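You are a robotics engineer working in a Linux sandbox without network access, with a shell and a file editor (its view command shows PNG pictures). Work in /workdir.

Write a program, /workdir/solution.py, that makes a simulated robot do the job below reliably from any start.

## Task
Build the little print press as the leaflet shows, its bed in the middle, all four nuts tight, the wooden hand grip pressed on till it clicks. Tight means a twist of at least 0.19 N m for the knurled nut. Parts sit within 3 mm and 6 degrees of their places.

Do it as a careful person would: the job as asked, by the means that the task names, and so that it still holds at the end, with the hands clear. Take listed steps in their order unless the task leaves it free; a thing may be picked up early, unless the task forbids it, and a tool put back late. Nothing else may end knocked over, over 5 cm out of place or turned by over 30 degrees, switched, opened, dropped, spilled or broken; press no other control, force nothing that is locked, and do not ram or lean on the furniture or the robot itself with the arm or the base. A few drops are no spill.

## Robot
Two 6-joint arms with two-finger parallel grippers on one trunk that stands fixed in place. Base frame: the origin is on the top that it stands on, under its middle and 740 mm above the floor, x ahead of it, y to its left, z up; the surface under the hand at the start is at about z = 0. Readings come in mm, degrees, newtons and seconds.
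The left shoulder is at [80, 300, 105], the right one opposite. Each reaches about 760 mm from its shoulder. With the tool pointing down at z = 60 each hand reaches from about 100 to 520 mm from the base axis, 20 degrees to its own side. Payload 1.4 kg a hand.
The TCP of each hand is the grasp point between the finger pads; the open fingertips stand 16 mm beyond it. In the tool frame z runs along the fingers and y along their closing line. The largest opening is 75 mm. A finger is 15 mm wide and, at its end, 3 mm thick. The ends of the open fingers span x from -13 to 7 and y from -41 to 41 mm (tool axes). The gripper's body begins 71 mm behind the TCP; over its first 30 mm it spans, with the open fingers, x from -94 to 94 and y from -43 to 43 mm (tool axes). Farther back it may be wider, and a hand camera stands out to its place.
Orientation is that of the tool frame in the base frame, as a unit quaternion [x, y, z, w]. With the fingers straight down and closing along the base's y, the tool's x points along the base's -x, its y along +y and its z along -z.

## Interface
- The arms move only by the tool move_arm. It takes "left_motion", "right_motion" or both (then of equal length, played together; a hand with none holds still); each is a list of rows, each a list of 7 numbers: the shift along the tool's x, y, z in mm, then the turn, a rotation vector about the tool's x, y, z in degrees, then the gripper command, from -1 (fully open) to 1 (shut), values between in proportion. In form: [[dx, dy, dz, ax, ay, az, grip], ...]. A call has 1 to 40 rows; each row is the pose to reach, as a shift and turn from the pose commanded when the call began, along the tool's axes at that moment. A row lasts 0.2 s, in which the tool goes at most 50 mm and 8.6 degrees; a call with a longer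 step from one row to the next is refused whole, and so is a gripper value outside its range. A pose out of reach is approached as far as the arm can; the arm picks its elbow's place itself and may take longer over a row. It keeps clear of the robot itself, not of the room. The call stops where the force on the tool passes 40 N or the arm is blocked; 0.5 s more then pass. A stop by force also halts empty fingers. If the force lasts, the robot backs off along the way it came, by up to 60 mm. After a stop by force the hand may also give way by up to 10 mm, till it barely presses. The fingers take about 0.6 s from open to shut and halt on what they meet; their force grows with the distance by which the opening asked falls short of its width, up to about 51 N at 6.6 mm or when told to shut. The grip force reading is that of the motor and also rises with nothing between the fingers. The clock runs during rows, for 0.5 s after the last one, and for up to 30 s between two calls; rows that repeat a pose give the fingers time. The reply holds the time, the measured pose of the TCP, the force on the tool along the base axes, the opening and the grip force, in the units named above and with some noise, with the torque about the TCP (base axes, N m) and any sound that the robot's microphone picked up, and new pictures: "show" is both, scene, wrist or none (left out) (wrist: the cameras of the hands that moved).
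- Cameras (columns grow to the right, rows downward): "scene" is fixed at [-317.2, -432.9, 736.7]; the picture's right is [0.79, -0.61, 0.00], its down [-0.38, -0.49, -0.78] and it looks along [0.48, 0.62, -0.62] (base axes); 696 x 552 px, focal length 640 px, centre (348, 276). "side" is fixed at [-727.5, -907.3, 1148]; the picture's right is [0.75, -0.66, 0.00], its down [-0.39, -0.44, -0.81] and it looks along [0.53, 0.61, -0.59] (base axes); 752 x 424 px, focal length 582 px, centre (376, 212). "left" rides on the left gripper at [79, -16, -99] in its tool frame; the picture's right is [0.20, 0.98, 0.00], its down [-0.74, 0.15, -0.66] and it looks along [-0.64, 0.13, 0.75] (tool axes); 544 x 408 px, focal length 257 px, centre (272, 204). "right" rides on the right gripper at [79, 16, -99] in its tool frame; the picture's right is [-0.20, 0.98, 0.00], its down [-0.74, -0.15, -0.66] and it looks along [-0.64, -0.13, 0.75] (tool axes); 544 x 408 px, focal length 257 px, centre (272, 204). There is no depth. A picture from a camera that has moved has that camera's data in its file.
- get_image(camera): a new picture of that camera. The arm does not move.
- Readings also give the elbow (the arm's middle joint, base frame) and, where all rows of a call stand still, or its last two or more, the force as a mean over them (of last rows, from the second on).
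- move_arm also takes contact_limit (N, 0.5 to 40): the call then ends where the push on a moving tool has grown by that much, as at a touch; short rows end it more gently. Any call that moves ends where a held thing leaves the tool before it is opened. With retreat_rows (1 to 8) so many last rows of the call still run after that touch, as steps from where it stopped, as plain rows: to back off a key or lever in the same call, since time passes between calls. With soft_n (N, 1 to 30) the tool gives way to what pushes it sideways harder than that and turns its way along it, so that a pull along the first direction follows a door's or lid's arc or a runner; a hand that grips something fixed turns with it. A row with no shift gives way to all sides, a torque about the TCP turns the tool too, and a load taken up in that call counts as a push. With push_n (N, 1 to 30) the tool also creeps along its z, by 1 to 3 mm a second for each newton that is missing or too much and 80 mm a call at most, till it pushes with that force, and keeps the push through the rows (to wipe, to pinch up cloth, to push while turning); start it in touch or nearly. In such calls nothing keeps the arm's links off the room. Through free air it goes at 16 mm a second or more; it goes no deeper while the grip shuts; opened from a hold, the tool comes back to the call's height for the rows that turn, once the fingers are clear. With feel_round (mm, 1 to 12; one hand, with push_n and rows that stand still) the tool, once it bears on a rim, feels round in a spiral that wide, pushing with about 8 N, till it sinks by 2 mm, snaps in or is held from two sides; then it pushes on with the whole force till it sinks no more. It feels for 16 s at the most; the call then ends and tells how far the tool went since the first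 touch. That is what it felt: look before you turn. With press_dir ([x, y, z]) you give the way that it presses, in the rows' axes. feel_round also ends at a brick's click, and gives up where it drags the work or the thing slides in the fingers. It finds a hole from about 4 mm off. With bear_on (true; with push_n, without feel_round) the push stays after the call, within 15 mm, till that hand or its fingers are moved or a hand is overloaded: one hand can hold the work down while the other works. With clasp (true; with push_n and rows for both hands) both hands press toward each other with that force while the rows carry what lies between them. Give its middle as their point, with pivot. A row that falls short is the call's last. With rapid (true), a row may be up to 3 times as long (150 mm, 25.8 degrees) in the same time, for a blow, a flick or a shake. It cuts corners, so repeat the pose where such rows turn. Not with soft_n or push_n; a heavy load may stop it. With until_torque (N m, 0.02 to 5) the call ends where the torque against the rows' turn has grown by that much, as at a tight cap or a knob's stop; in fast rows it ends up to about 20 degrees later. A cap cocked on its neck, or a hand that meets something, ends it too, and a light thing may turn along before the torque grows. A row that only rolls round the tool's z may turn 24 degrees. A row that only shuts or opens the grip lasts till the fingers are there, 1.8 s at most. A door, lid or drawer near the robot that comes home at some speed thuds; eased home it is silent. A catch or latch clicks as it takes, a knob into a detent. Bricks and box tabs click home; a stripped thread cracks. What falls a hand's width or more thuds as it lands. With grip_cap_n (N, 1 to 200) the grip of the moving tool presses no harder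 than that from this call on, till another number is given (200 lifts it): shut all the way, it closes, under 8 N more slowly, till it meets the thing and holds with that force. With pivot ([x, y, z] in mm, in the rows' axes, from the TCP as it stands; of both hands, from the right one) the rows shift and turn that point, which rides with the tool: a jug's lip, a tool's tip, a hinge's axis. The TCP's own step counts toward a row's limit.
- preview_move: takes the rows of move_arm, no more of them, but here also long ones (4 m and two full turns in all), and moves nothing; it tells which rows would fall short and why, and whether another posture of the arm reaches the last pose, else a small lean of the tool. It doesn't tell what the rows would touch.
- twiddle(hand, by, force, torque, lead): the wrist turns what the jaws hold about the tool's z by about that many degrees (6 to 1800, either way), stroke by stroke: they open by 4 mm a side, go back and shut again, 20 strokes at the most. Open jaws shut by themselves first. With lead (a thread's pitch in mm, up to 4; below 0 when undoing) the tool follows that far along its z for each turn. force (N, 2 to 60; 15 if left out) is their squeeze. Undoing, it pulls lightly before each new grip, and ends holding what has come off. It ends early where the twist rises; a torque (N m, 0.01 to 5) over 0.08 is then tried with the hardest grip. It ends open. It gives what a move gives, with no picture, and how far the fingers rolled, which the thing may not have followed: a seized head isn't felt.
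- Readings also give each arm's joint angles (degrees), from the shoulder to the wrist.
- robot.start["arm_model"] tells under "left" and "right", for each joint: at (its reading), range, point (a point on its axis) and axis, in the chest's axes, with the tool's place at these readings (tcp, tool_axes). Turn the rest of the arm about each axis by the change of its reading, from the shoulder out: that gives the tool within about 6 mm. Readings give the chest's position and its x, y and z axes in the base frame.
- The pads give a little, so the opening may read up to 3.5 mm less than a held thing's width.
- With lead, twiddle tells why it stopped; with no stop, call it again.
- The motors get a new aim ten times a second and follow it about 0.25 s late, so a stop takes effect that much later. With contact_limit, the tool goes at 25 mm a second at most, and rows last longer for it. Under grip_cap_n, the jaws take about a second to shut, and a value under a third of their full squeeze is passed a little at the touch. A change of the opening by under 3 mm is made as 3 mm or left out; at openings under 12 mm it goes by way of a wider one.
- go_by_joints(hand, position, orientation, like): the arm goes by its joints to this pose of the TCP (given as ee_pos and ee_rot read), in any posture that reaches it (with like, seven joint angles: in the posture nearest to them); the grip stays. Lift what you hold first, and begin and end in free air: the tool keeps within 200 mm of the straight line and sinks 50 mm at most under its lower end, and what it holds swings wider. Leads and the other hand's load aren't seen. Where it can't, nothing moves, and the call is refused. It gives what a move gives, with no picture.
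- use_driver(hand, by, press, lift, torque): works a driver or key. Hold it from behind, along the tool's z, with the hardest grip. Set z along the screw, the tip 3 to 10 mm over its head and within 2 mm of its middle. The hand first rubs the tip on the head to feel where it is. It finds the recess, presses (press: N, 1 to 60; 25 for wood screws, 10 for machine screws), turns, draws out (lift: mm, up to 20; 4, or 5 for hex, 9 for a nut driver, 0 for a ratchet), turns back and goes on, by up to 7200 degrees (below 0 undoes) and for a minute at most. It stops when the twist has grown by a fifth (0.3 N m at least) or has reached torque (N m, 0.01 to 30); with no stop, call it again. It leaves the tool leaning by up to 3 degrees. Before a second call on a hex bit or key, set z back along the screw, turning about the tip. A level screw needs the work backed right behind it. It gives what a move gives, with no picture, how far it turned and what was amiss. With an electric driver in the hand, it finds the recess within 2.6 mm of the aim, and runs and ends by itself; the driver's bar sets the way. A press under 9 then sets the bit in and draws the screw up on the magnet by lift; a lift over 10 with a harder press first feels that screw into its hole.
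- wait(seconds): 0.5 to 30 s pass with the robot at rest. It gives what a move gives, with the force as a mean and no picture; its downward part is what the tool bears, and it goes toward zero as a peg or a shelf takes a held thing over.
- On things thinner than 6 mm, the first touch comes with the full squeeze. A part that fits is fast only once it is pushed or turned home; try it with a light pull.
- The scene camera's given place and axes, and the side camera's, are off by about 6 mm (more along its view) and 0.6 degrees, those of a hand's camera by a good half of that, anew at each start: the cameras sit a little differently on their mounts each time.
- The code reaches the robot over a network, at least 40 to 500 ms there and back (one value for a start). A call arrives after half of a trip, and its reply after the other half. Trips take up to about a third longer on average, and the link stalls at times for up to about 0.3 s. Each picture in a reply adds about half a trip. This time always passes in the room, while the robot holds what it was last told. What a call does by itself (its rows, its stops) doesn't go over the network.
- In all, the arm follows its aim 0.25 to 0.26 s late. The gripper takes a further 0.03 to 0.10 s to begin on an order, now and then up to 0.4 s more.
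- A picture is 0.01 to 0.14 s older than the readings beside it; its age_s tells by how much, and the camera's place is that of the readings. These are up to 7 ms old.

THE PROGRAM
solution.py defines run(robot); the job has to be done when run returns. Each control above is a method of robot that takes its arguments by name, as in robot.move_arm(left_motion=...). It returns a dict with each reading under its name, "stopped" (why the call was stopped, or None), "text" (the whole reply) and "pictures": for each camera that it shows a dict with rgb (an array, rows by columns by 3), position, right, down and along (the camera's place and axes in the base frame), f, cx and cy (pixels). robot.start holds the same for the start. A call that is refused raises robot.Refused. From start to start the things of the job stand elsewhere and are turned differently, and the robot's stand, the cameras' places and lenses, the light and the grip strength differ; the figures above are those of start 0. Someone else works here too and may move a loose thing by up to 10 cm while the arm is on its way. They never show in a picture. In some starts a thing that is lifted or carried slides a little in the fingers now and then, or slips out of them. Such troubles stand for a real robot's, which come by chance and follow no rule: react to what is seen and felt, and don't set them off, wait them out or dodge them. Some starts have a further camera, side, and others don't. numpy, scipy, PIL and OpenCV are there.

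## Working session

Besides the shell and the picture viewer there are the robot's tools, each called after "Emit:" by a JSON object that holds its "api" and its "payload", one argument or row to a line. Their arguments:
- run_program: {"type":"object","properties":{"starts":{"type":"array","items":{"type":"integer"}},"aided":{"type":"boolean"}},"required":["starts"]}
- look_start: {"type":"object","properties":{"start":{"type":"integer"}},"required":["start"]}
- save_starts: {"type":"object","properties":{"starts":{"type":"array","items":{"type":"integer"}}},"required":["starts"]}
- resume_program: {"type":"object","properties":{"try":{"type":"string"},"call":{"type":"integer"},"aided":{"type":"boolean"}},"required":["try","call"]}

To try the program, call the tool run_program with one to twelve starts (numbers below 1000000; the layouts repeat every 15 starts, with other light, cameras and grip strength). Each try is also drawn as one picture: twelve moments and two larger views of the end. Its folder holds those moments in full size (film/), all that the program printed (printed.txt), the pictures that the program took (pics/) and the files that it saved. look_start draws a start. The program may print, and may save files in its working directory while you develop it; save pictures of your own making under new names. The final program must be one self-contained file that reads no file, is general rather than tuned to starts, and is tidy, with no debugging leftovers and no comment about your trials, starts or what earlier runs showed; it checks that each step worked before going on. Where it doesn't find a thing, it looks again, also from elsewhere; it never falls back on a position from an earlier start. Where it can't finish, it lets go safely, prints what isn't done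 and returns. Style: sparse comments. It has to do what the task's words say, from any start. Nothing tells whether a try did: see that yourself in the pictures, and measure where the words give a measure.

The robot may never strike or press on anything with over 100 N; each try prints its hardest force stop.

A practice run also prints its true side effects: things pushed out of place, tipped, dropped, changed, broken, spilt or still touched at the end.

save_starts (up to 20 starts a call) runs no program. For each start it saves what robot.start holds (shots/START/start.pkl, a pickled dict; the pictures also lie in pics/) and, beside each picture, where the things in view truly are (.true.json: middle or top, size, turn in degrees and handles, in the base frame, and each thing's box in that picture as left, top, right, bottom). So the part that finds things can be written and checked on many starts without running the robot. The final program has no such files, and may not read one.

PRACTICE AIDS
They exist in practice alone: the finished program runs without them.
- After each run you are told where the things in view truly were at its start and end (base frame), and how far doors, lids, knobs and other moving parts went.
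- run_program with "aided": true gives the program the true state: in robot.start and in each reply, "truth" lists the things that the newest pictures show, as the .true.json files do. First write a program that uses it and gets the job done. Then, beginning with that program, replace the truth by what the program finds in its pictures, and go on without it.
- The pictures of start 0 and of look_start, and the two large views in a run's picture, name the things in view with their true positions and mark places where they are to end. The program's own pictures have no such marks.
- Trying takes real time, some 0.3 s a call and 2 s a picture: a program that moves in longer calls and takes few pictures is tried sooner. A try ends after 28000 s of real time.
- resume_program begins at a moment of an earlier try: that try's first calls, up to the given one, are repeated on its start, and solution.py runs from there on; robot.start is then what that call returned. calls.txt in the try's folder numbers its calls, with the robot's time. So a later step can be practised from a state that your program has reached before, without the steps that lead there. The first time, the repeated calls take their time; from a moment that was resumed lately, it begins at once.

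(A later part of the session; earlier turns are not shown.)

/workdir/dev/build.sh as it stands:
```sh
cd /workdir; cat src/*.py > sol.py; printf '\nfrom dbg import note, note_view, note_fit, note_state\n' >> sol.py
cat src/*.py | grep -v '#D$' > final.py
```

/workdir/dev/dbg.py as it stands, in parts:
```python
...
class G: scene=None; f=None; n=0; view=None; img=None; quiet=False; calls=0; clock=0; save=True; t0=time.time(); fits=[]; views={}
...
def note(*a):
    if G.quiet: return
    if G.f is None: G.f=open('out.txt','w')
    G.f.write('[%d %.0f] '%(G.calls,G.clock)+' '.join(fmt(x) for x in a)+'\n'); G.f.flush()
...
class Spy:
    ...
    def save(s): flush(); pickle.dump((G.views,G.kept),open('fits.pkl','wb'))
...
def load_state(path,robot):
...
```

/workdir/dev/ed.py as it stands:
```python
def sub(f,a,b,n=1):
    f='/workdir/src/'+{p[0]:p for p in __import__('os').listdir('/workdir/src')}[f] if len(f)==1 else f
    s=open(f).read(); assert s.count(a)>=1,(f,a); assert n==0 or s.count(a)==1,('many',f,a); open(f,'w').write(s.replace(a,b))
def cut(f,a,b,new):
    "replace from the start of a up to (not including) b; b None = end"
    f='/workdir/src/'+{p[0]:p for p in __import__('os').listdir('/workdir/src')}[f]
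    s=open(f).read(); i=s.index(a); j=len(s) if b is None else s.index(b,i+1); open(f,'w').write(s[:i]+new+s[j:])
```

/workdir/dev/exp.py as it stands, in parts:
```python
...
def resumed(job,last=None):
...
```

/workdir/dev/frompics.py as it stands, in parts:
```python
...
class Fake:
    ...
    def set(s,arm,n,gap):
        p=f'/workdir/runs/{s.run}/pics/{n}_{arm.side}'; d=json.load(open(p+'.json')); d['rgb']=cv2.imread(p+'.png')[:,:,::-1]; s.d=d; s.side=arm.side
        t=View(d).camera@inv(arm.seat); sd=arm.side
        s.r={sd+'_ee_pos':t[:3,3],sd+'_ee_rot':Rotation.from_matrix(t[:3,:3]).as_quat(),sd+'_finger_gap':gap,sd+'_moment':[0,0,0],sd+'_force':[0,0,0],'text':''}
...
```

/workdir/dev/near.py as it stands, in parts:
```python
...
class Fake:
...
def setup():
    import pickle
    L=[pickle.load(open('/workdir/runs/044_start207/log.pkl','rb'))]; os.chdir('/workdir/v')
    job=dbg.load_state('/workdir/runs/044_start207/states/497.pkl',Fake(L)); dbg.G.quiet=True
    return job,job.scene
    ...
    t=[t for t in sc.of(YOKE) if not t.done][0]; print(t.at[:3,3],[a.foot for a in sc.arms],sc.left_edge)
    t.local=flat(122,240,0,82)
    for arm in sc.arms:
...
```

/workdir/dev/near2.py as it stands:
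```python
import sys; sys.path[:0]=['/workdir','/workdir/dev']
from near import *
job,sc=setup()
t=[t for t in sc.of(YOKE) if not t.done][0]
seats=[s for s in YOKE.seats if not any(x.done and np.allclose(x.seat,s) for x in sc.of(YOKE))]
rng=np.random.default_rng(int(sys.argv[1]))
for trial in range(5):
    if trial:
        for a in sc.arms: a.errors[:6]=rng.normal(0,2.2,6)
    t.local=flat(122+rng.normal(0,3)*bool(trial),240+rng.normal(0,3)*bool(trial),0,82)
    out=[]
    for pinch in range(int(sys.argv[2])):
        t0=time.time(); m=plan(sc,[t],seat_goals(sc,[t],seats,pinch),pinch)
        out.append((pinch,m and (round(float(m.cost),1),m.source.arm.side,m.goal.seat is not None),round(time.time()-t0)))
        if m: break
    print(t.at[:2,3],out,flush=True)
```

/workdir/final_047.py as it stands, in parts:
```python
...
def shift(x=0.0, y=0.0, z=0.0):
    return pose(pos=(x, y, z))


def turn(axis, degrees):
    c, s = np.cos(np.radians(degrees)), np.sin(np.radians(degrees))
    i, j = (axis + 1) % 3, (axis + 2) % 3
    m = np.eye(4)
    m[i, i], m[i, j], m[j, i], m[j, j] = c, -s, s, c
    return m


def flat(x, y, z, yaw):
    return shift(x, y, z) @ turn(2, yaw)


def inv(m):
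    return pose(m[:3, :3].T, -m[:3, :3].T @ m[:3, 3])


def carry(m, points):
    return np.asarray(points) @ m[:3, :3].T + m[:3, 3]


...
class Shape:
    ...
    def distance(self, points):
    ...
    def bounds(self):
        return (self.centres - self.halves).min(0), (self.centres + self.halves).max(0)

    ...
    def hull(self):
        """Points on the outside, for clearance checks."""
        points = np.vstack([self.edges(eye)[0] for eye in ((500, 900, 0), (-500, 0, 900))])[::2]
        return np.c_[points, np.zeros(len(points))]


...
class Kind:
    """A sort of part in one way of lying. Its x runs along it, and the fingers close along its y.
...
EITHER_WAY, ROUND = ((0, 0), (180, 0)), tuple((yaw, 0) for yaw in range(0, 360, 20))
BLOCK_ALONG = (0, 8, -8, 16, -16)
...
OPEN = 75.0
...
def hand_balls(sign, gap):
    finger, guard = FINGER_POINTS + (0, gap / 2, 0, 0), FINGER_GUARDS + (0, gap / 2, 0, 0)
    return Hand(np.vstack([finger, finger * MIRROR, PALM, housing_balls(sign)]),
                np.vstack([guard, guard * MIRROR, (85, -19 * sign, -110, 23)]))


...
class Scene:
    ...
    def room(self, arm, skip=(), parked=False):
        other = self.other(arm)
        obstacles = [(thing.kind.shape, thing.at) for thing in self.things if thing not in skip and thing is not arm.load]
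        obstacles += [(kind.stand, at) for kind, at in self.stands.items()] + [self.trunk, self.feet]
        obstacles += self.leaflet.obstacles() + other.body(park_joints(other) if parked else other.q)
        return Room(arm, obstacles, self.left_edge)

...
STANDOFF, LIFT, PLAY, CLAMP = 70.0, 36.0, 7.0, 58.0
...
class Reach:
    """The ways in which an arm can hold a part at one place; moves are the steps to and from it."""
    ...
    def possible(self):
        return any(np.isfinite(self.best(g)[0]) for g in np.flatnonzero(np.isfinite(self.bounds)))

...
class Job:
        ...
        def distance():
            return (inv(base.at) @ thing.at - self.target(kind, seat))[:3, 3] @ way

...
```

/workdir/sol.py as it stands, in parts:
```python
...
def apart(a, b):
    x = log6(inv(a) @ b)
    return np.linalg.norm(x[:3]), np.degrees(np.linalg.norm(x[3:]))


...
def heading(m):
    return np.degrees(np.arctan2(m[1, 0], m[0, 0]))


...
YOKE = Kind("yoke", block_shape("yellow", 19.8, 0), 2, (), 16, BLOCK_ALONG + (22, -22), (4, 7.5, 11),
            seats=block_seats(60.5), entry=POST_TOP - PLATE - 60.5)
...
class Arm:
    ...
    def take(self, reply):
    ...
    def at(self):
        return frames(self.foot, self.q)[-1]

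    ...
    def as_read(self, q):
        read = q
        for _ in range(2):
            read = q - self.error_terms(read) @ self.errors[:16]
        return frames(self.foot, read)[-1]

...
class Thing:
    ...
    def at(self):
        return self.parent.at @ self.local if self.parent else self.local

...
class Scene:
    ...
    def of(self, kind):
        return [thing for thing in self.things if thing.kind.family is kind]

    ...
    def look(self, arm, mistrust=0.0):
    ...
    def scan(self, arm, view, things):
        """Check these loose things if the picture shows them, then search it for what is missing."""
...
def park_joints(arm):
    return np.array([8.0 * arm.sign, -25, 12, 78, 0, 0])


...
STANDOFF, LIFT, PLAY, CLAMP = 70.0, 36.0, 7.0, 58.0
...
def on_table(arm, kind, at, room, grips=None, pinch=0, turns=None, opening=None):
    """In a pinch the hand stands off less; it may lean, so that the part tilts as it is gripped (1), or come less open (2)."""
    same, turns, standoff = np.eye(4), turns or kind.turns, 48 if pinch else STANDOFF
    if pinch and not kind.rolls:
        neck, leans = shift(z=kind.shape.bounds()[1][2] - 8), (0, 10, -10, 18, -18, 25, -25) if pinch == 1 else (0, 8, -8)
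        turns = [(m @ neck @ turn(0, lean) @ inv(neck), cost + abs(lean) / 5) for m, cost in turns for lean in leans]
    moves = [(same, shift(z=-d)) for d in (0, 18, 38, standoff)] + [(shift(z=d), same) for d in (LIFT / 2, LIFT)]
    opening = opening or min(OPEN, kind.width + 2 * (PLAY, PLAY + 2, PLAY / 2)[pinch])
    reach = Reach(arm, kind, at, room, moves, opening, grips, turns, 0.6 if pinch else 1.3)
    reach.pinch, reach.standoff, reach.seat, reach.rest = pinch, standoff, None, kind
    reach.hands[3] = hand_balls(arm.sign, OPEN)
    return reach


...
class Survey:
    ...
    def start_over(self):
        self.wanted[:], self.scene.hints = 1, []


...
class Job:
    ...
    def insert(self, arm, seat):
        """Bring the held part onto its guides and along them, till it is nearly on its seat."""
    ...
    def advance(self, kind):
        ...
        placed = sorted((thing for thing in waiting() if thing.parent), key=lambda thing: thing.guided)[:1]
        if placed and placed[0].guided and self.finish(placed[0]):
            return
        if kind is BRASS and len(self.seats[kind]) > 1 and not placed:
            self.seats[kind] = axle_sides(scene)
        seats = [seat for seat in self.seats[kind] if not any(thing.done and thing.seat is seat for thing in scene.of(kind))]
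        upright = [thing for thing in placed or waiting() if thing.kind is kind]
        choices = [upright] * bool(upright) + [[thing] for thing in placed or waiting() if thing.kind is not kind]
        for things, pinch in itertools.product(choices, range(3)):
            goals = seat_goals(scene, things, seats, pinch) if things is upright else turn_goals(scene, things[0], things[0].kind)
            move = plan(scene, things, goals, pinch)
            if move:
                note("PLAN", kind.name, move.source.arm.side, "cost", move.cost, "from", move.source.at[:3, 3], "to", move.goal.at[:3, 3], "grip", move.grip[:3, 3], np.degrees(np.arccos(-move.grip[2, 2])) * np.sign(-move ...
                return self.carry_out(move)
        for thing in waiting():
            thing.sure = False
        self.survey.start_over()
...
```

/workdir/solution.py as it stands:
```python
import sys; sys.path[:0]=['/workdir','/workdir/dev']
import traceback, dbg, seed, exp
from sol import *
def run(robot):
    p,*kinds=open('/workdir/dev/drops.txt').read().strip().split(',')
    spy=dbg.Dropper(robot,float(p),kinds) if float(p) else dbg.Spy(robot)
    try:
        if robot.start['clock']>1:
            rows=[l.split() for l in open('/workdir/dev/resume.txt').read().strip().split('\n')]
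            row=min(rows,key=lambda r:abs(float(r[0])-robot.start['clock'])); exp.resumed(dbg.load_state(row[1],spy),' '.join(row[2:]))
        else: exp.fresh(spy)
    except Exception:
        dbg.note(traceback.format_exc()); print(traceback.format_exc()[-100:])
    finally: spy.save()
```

```bash
cd /workdir; cp final_047.py solution.py; grep -E "TROUBLE|found yoke|PLAN yoke|GRIP yoke" runs/050_start1017/out.txt | cut -c1-170; cat dev/frompics.py | head -40; cat runs/049_start1017/pics/$(ls runs/049_start1017/pics | sort -n | tail -2 | head -1); echo; sed -n '470,500p' runs/049_start1017/calls.txt | tr '\n' ';'
```

```text
[37 60] found yoke [364.52 454.77   0.01] 14.03  
[41 67] found yoke [145.26 316.54   0.01] 81.87  
[430 649] PLAN yoke left cost 2.41 from [366.17 456.86  -0.01] to [205.34  35.89  74.92] grip [20.61  0.   24.39] 8.00 True 0 0
[436 661] found yoke [316.11 528.04   0.01] 29.95  
[436 661] PLAN yoke left cost 2.46 from [316.11 528.04   0.01] to [205.35  35.84  74.86] grip [20.61  0.   24.39] 8.00 True 0 0
[449 675] GRIP yoke gap 15.10 off [-0.14  0.37  1.61]
[469 703] PLAN yoke left cost 3.51 from [145.43 315.59   0.01] to [220. 120.   0.] grip [23.74  0.   24.13] -10.00 False 0 0
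[483 730] GRIP yoke gap 15.10 off [ 0.35 -0.68  0.27]
[493 745] PLAN yoke right cost 2.22 from [218.65 117.19   0.  ] to [264.68 -49.24  74.63] grip [19.41  0.   24.9 ] 15.00 True 0 0
[507 764] GRIP yoke gap 15.10 off [-0.52 -0.1   0.71]
# replay views from pics/ when log.pkl is missing
import sys,json,glob,os; sys.path[:0]=['/workdir','/workdir/dev']
import dbg,sol; from sol import *
class Fake:
    def __init__(s,run): s.run=run
    def set(s,arm,n,gap):
        p=f'/workdir/runs/{s.run}/pics/{n}_{arm.side}'; d=json.load(open(p+'.json')); d['rgb']=cv2.imread(p+'.png')[:,:,::-1]; s.d=d; s.side=arm.side
        t=View(d).camera@inv(arm.seat); sd=arm.side
        s.r={sd+'_ee_pos':t[:3,3],sd+'_ee_rot':Rotation.from_matrix(t[:3,:3]).as_quat(),sd+'_finger_gap':gap,sd+'_moment':[0,0,0],sd+'_force':[0,0,0],'text':''}
    def wait(s,**k): return s.r
    def get_image(s,**k): return {'pictures':{s.side:s.d}}
def start(run,st):
    R=Fake(run); R.L=[0]; os.chdir('/workdir/v'); job=dbg.load_state(f'/workdir/runs/{run}/states/{st}.pkl',R)
    dbg.G.spy=R; dbg.G.f=sys.stdout
    nf=dbg.note_fit
    def note_fit(tag,kind,fit): nf(tag,kind,fit); hasattr(fit,'body') and fit.quality>.4 and print('        flips',kind.flips,'body',np.round(fit.body,2))
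    sol.note_fit=note_fit
    return R,job,job.scene
{"position": [115.2, 202.7, 265.9], "right": [-0.1083, 0.9086, -0.4032], "down": [0.8124, 0.3146, 0.4908], "along": [0.5729, -0.2744, -0.7723], "f": 256.7, "cx": 272.0, "cy": 204.0, "age_s": 0.033}
470 701.3 s move_arm;471 702.1 s move_arm;472 702.9 s move_arm;473 704.7 s move_arm;474 706.3 s move_arm;475 707.7 s move_arm;476 708.8 s wait;477 708.9 s get_image;478 710.5 s move_arm;479 712.3 s move_arm;480 713.7 s move_arm;481 714.8 s wait;482 714.9 s get_image;483 722.4 s preview_move;484 731.0 s move_arm;485 732.0 s move_arm;486 733.1 s wait;487 733.2 s get_image;488 734.8 s move_arm;489 734.9 s preview_move;490 736.3 s move_arm;491 737.4 s wait;492 737.5 s get_image;493 739.3 s move_arm;494 747.2 s preview_move;495 748.8 s move_arm;496 749.9 s wait;497 750.0 s get_image;498 750.7 s preview_move;499 754.5 s move_arm;500 755.6 s wait;
```

```bash
cd /workdir; sed -i 's#044_start207/log.pkl#050_start1017/log.pkl#; s#044_start207/states/497.pkl#050_start1017/states/469.pkl#; s#flat(122,240,0,82)#flat(116.4,241.6,0,82)#' dev/near.py; sed -i 's/flat(122+/flat(116.4+/; s/,240+/,241.6+/; s/    if trial:/    if 0:/' dev/near2.py; python dev/near.py; python dev/near2.py 1 3 > v/n1.txt & 
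cat > dev/near3.py <<'E'
import sys; sys.path[:0]=['/workdir','/workdir/dev']
import frompics,glob
from frompics import *
from near import setup
job,sc=setup(); R=Fake('049_start1017'); R.L=[0]; dbg.G.spy=R; dbg.G.f=sys.stdout; dbg.G.save=False
for a in sc.arms: a.robot=R
fs=sorted(glob.glob('/workdir/runs/049_start1017/pics/*_left.png')+glob.glob('/workdir/runs/049_start1017/pics/*_right.png'),key=lambda f:int(f.split('/')[-1].split('_')[0]))
for f in fs[-14:]:
    n,side=f.split('/')[-1][:-4].split('_'); arm=sc.arms[side=='right']; R.set(arm,n,75)
    v=sc.look(arm); sc.scan(arm,v,list(sc.things))
    print(n,side,arm.at[:3,3].round(),[(t.at[:3,3].round(1).tolist(),round(heading(t.at)),t.sure) for t in sc.of(YOKE) if not t.done],len(sc.things),flush=True)
E
python dev/near3.py; wait; cat v/n1.txt
```

```text
[145.43 315.59   0.01] [array([ 59.8, 299.9, 104.8]), array([  59.8, -300.1,  104.8])] 653.6357179569487
left 0 168 nobs 25
   -13.9 [0, 2] [27.    0.   27.36] 30 [-13.91  -8.3   -4.59   0.94 -12.21  -9.67]
   -14.1 [0, 2] [27.    0.   23.86] 30 [-14.12  -8.6   -5.13  -1.72 -12.61 -10.22]
   -14.3 [0, 2] [27.    0.   20.36] 30 [-14.29  -8.87  -5.28  -3.67 -12.98 -10.74]
left 1 1770 nobs 25
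   -1.8 [4, 23] [-9.39  0.   27.89] 26 [-1.82  2.19 14.29  1.66 -1.82 -1.57]
   -1.8 [0, 2] [ 5.41  0.   28.4 ] 29 [-1.84  1.32 13.15  3.62 -1.27 -0.09]
   -2.1 [0, 2] [13.41  0.   28.4 ] 29 [-2.05  1.41 14.24  3.5  -1.41  2.  ]
left 2 786 nobs 25
   -5.6 [4, 2] [29.07  0.   25.85] 46 [-4.95 -2.18  1.3  -5.52 -5.64 -3.31]
   -5.9 [4, 2] [29.07  0.   22.35] 46 [-5.76 -2.21  0.83 -5.59 -5.88 -4.18]
   -8.4 [3, 24] [27.    0.   27.36] 31 [-4.92 -2.64  2.23 -8.35 -5.19 -2.65]
right 0 63 nobs 25
   -11.0 [0, 24] [-29.66   0.    27.03] 50 [-11.01  -6.87  -4.51  -2.75  -7.76  -1.45]
   -11.1 [0, 24] [-28.43   0.    28.08] 40 [-11.07  -6.84  -4.52   6.39  -7.67  -1.42]
   -11.8 [0, 24] [-29.66   0.    23.53] 50 [-11.76  -7.49  -5.06  -5.06  -8.63  -2.71]
right 1 449 nobs 25
   0.4 [0, 2] [ 3.    0.   28.61] 38 [ 0.42  2.96 13.34  6.43  0.95  1.89]
   0.3 [0, 2] [ 1.57  0.   28.08] 46 [ 0.27  2.16 10.01  1.6   0.92  2.22]
   -0.2 [4, 24] [-5.    0.   28.61] 38 [-0.1   2.54 12.26  5.56 -0.17  3.69]
right 2 194 nobs 25
   -5.3 [0, 24] [-29.66   0.    27.03] 50 [-5.34 -1.22  1.38 -1.05 -2.62  2.13]
   -5.5 [0, 24] [-29.66   0.    23.53] 50 [-5.48 -1.75  0.84 -1.12 -4.05  1.3 ]
   -6.7 [3, 24] [-28.43   0.    28.08] 41 [-5.26 -1.04  1.75 -6.7  -0.71  2.29]
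549 left [230. 206. 154.] [([145.4, 315.6, 0.0], 82, False)] 18
554 left [185. 175. 161.] [([145.4, 315.6, 0.0], 82, False)] 18
558 left [295. 388. 176.] [([145.4, 315.6, 0.0], 82, False)] 18
564 right [288. -97. 172.] [([145.4, 315.6, 0.0], 82, False)] 18
568 right [130. -94. 155.] [([114.0, 241.6, 0.0], 83, True)] 18
575 left [185. 174. 161.] [([115.0, 241.7, 0.0], 82, True)] 18
579 left [183. 173. 161.] [([115.4, 242.0, 0.0], 82, True)] 18
583 left [182. 174. 161.] [([115.4, 242.0, 0.0], 82, True)] 18
588 left [183. 172. 161.] [([115.4, 241.7, 0.0], 82, True)] 18
592 left [183. 173. 162.] [([115.4, 241.9, 0.0], 82, True)] 18
596 left [183. 173. 161.] [([115.6, 242.2, 0.0], 82, True)] 18
601 left [183. 174. 160.] [([115.4, 241.7, 0.0], 82, True)] 18
605 left [184. 174. 161.] [([115.4, 242.0, 0.0], 82, True)] 18
609 left [183. 174. 161.] [([115.6, 241.8, 0.0], 82, True)] 18
[116.4 241.6] [(0, None, 1), (1, None, 8), (2, None, 4)]
[117.39 237.69] [(0, None, 2), (1, (10.5, 'right', True), 13)]
[119.12 242.94] [(0, None, 1), (1, (10.1, 'right', True), 12)]
[114.79 243.34] [(0, None, 1), (1, None, 6), (2, None, 3)]
[117.49 242.48] [(0, None, 1), (1, (10.7, 'right', True), 9)]
```

```bash
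cd /workdir
cat > dev/near4.py <<'E'
import sys; sys.path[:0]=['/workdir','/workdir/dev']
from near import *
job,sc=setup()
t=[t for t in sc.of(YOKE) if not t.done][0]
def best(kind,at,leans,along,play,lows=None):
    K=Kind(kind.name,kind.shape,1,(),kind.width,along,lows or kind._lows,kind._turns)
    same=np.eye(4); neck=shift(z=K.shape.bounds()[1][2]-8)
    turns=[(m@neck@turn(0,l)@inv(neck),c+abs(l)/5) for m,c in K.turns for l in leans]
    moves=[(same,shift(z=-d)) for d in (0,18,38,48)]+[(shift(z=d),same) for d in (LIFT/2,LIFT)]
    for arm in sc.arms:
        r=Reach(arm,K,at,sc.room(arm,[t],parked=True),moves,K.width+2*play,None,turns,0.6); r.hands[3]=hand_balls(arm.sign,OPEN)
        if r.possible(): return arm.side[0]
    return '-'
YOKE._lows,YOKE._turns=(4,7.5,11),EITHER_WAY
A=BLOCK_ALONG+(22,-22); rng=np.random.default_rng(int(sys.argv[1])); n=0; t0=time.time()
spots=[flat(115.5,242,0,82)]
while time.time()-t0<200:
    if spots: at=spots.pop()
    else:
        r,a=rng.uniform(70,125),rng.uniform(-1.6,1.6); at=flat(60+r*np.cos(a),300+r*np.sin(a),0,rng.uniform(0,180))
        p=carry(at,YOKE.hull[:,:3])
        if sc.trunk[0].distance(p).min()<6: continue
    old=best(YOKE,at,(0,),A,7)
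    if old=='-': old=best(YOKE,at,(10,-10,18,-18,25,-25),A,9)
    if old=='-': old=best(YOKE,at,(0,8,-8),A,3.5)
    if old!='-': print('ok',flush=True); continue
    print('hard',at[:2,3].round(),round(heading(at)),'ends',best(YOKE,at,(0,10,-10,18,-18,25,-25),(30,-30),9),'lean32',best(YOKE,at,(32,-32),A,9),'lean40',best(YOKE,at,(40,-40),A,9),'narrow',best(YOKE,at,(18,-18,25,-25),A,5.5),flush=True)
E
python dev/near4.py 1 > v/n1.txt & python dev/near4.py 2 > v/n2.txt; wait; cat v/n1.txt v/n2.txt | grep -c ok; cat v/n1.txt v/n2.txt | grep hard
```

```text
647
hard [116. 242.] 82 ends - lean32 - lean40 - narrow r
hard [115. 241.] 89 ends - lean32 - lean40 - narrow l
hard [132. 299.] 91 ends l lean32 - lean40 - narrow l
hard [116. 242.] 82 ends - lean32 - lean40 - narrow r
hard [115. 245.] 89 ends - lean32 - lean40 - narrow r
hard [118. 345.] 95 ends - lean32 - lean40 - narrow l
```

```bash
cd /workdir; python - <<'E'
import sys; sys.path.insert(0,'dev')
from ed import *
sub('g','''"""In a pinch the hand stands off less; it may lean, so that the part tilts as it is gripped (1), or come less open (2)."""''',
 '''"""In a pinch the hand stands off less; it may lean, so that the part tilts as it is gripped (1), come less open (2) or both (3)."""''')
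sub('g','''if pinch == 1 else (0, 8, -8)''','''if pinch % 2 else (0, 8, -8)''')
sub('g','''(PLAY, PLAY + 2, PLAY / 2)[pinch]''','''(PLAY, PLAY + 2, PLAY / 2, PLAY - 1.5)[pinch]''')
sub('h','''itertools.product(choices, range(3))''','''itertools.product(choices, range(4))''')
E
sh dev/build.sh; diff final_047.py final.py; python dev/near2.py 1 4
cat > dev/resume1017.py <<'E'
import sys; sys.path[:0]=['/workdir','/workdir/dev']
import traceback, dbg, seed, exp
from dbg import note
from sol import *
def run(robot):
    spy=dbg.Spy(robot)
    try:
        job=dbg.load_state('/workdir/runs/050_start1017/states/469.pkl',spy); sc=job.scene; dbg.G.scene=sc
        for arm in sc.arms: arm.take(robot.start); arm.sent=arm.as_read(park_joints(arm)); arm.opening=OPEN; note(arm.side,apart(arm.sent,arm.read))
        t=[t for t in sc.of(YOKE) if not t.done][0]; t.local=flat(115.5,242,0,82); t.sure=False; t.eye=None; sc.survey.start_over()
        exp.resumed(job,'yoke')
    except Exception:
        note(traceback.format_exc()); print(traceback.format_exc()[-300:])
    finally: spy.save()
E
cp dev/resume1017.py solution.py; tail -1 runs/049_start1017/calls.txt
```

```text
1603c1603
<     """In a pinch the hand stands off less; it may lean, so that the part tilts as it is gripped (1), or come less open (2)."""
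---
>     """In a pinch the hand stands off less; it may lean, so that the part tilts as it is gripped (1), come less open (2) or both (3)."""
1606c1606
<         neck, leans = shift(z=kind.shape.bounds()[1][2] - 8), (0, 10, -10, 18, -18, 25, -25) if pinch == 1 else (0, 8, -8)
---
>         neck, leans = shift(z=kind.shape.bounds()[1][2] - 8), (0, 10, -10, 18, -18, 25, -25) if pinch % 2 else (0, 8, -8)
1609c1609
<     opening = opening or min(OPEN, kind.width + 2 * (PLAY, PLAY + 2, PLAY / 2)[pinch])
---
>     opening = opening or min(OPEN, kind.width + 2 * (PLAY, PLAY + 2, PLAY / 2, PLAY - 1.5)[pinch])
2363c2363
<         for things, pinch in itertools.product(choices, range(3)):
---
>         for things, pinch in itertools.product(choices, range(4)):
[116.4 241.6] [(0, None, 1), (1, None, 8), (2, None, 4), (3, (9.4, 'right', True), 14)]
[117.39 237.69] [(0, None, 1), (1, (10.5, 'right', True), 13)]
[119.12 242.94] [(0, None, 2), (1, (10.1, 'right', True), 11)]
[114.79 243.34] [(0, None, 1), (1, None, 7), (2, None, 3), (3, (10.3, 'right', True), 11)]
[117.49 242.48] [(0, None, 1), (1, (10.7, 'right', True), 14)]
559 950.9 s move_arm
```

Emit:
{"api": "resume_program", "payload": {
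  "try": "049_start1017",
  "call": 559,
  "aided": true
}}

```text
start 1017: the program ran to its end; ended at 951 s after 0 calls; force stops 0; side effects: none; picture: runs/051_start1017/film.png
truly, at the start (base frame, mm): press base middle [238.0, -9.0, 55.0], turned 124.0 degrees; short bearing block middle [236.0, 141.0, 11.0], turned 110.0 degrees; short bearing block middle [125.0, 158.0, 11.0], turned 16.0 degrees; tall bearing block middle [313.0, 218.0, 19.0], turned 179.0 degrees; tall bearing block middle [262.0, 369.0, 19.0], turned 161.0 degrees; yoke middle [151.0, 314.0, 10.0], turned 172.0 degrees; yoke middle [373.0, 449.0, 10.0], turned 104.0 degrees; plain steel roller middle [225.0, -215.0, 22.0], turned 90.0 degrees; brass drive roller middle [285.0, -225.0, 22.0], turned 90.0 degrees; white guide roller middle [353.0, -230.0, 11.0], turned 95.0 degrees; white guide roller middle [390.0, -215.0, 21.0], turned 90.0 degrees; press bed middle [369.0, 303.0, 17.0], turned 1.0 degrees; lino block middle [503.0, 319.0, 4.0], turned -167.0 degrees; knurled nut middle [456.0, -375.0, 8.0], turned 145.0 degrees; knurled nut middle [307.0, -347.0, 8.0], turned 32.0 degrees; knurled nut middle [152.0, -347.0, 8.0], turned -71.0 degrees
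truly, at the end (base frame, mm): press base middle [238.0, -9.0, 55.0], turned 124.0 degrees; short bearing block middle [267.0, -53.0, 25.0], turned 124.0 degrees; short bearing block middle [209.0, 34.0, 25.0], turned -56.0 degrees; tall bearing block middle [208.0, 34.0, 55.0], turned -56.0 degrees; tall bearing block middle [266.0, -52.0, 55.0], turned 124.0 degrees; yoke middle [122.0, 240.0, 10.0], turned 172.0 degrees; yoke middle [209.0, 35.0, 85.0], turned -56.0 degrees; plain steel roller middle [238.0, -9.0, 31.0], turned -29.0 degrees; brass drive roller middle [242.0, -17.0, 70.0], turned -34.0 degrees; white guide roller middle [292.0, 27.0, 38.0], turned 79.0 degrees; white guide roller middle [184.0, -45.0, 38.0], turned 66.0 degrees; press bed middle [237.0, -11.0, 48.0], turned -56.0 degrees; lino block middle [237.0, -11.0, 53.0], turned 124.0 degrees; knurled nut middle [456.0, -375.0, 8.0], turned 145.0 degrees; knurled nut middle [307.0, -347.0, 8.0], turned 32.0 degrees; knurled nut middle [152.0, -347.0, 8.0], turned -71.0 degrees
    t=[t for t in sc.of(YOKE) if not t.done][0]; t.local=flat(115.5,242,0,82); t.sure=False; t.eye=None; sc.survey.start_over()
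                                                                                                         ^^^^^^^^^
AttributeError: 'Scene' object has no attribute 'survey'
```

```bash
cd /workdir; sed -i 's/sc.survey/job.survey/' dev/resume1017.py; cp dev/resume1017.py solution.py
```

```text
(no output)
```

Emit:
{"api": "resume_program", "payload": {
  "try": "049_start1017",
  "call": 559,
  "aided": true
}}

```text
start 1017: the program ran to its end; ended at 1058 s after 44 calls; force stops 0; side effects: none; picture: runs/052_start1017/film.png
truly, at the start (base frame, mm): press base middle [238.0, -9.0, 55.0], turned 124.0 degrees; short bearing block middle [236.0, 141.0, 11.0], turned 110.0 degrees; short bearing block middle [125.0, 158.0, 11.0], turned 16.0 degrees; tall bearing block middle [313.0, 218.0, 19.0], turned 179.0 degrees; tall bearing block middle [262.0, 369.0, 19.0], turned 161.0 degrees; yoke middle [151.0, 314.0, 10.0], turned 172.0 degrees; yoke middle [373.0, 449.0, 10.0], turned 104.0 degrees; plain steel roller middle [225.0, -215.0, 22.0], turned 90.0 degrees; brass drive roller middle [285.0, -225.0, 22.0], turned 90.0 degrees; white guide roller middle [353.0, -230.0, 11.0], turned 95.0 degrees; white guide roller middle [390.0, -215.0, 21.0], turned 90.0 degrees; press bed middle [369.0, 303.0, 17.0], turned 1.0 degrees; lino block middle [503.0, 319.0, 4.0], turned -167.0 degrees; knurled nut middle [456.0, -375.0, 8.0], turned 145.0 degrees; knurled nut middle [307.0, -347.0, 8.0], turned 32.0 degrees; knurled nut middle [152.0, -347.0, 8.0], turned -71.0 degrees
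truly, at the end (base frame, mm): press base middle [238.0, -9.0, 55.0], turned 124.0 degrees; short bearing block middle [267.0, -53.0, 25.0], turned 124.0 degrees; short bearing block middle [209.0, 34.0, 25.0], turned -56.0 degrees; tall bearing block middle [208.0, 34.0, 55.0], turned -56.0 degrees; tall bearing block middle [266.0, -52.0, 55.0], turned 124.0 degrees; yoke middle [267.0, -52.0, 85.0], turned 124.0 degrees; yoke middle [209.0, 35.0, 85.0], turned -56.0 degrees; plain steel roller middle [238.0, -9.0, 31.0], turned 27.0 degrees; brass drive roller middle [242.0, -17.0, 70.0], turned 103.0 degrees; white guide roller middle [292.0, 27.0, 38.0], turned 82.0 degrees; white guide roller middle [184.0, -45.0, 38.0], turned 70.0 degrees; press bed middle [237.0, -11.0, 48.0], turned -56.0 degrees; lino block middle [237.0, -11.0, 53.0], turned 124.0 degrees; knurled nut middle [456.0, -375.0, 8.0], turned 145.0 degrees; knurled nut middle [307.0, -347.0, 8.0], turned 32.0 degrees; knurled nut middle [152.0, -347.0, 8.0], turned -71.0 degrees
['nut', 'hand grip', 'bed in the middle']
```

```bash
cd /workdir; grep -E "TROUBLE|found|PLAN|GRIP|inspect|stop|LEFT" runs/052_start1017/out.txt | cut -c1-190
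```

```text
[473 955] PLAN yoke right cost 9.35 from [116.42 241.73   0.01] to [264.78 -49.56  74.66] grip [-13.     0.    28.61] 30.00 True 3 0
[479 992] PLAN yoke right cost 10.65 from [114.9  241.65   0.01] to [264.77 -49.63  74.67] grip [ 3.    0.   28.61] 30.00 True 3 0
[492 1029] GRIP yoke gap 15.10 off [-4.88  2.58 -1.95]
[493 1031]   stop right None [ 0.1 -0.2 -1.4] ['right hand out of reach, approached as far as the arm can: row 6 (row 6: the arm would meet the other arm; short by 6.0 mm and 0.0 degrees)']
[511 1054] inspect yoke True [-0.21  0.13  0.1 ] [0.21 0.21 0.24] 0.20
[511 1054] LEFT ['nut', 'hand grip', 'bed in the middle']
```

```bash
cd /workdir && cp final.py solution.py && cp final.py final_053.py && diff final_047.py final.py; python -c "import ast;ast.parse(open('solution.py').read())"; wc solution.py; grep -n "open(\|import " solution.py
```

```text
1603c1603
<     """In a pinch the hand stands off less; it may lean, so that the part tilts as it is gripped (1), or come less open (2)."""
---
>     """In a pinch the hand stands off less; it may lean, so that the part tilts as it is gripped (1), come less open (2) or both (3)."""
1606c1606
<         neck, leans = shift(z=kind.shape.bounds()[1][2] - 8), (0, 10, -10, 18, -18, 25, -25) if pinch == 1 else (0, 8, -8)
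---
>         neck, leans = shift(z=kind.shape.bounds()[1][2] - 8), (0, 10, -10, 18, -18, 25, -25) if pinch % 2 else (0, 8, -8)
1609c1609
<     opening = opening or min(OPEN, kind.width + 2 * (PLAY, PLAY + 2, PLAY / 2)[pinch])
---
>     opening = opening or min(OPEN, kind.width + 2 * (PLAY, PLAY + 2, PLAY / 2, PLAY - 1.5)[pinch])
2363c2363
<         for things, pinch in itertools.product(choices, range(3)):
---
>         for things, pinch in itertools.product(choices, range(4)):
  2415  15684 124488 solution.py
2:import collections
3:import functools
4:import itertools
5:import re
7:import cv2
8:import numpy as np
9:from scipy import ndimage
10:from scipy.spatial.transform import Rotation
```

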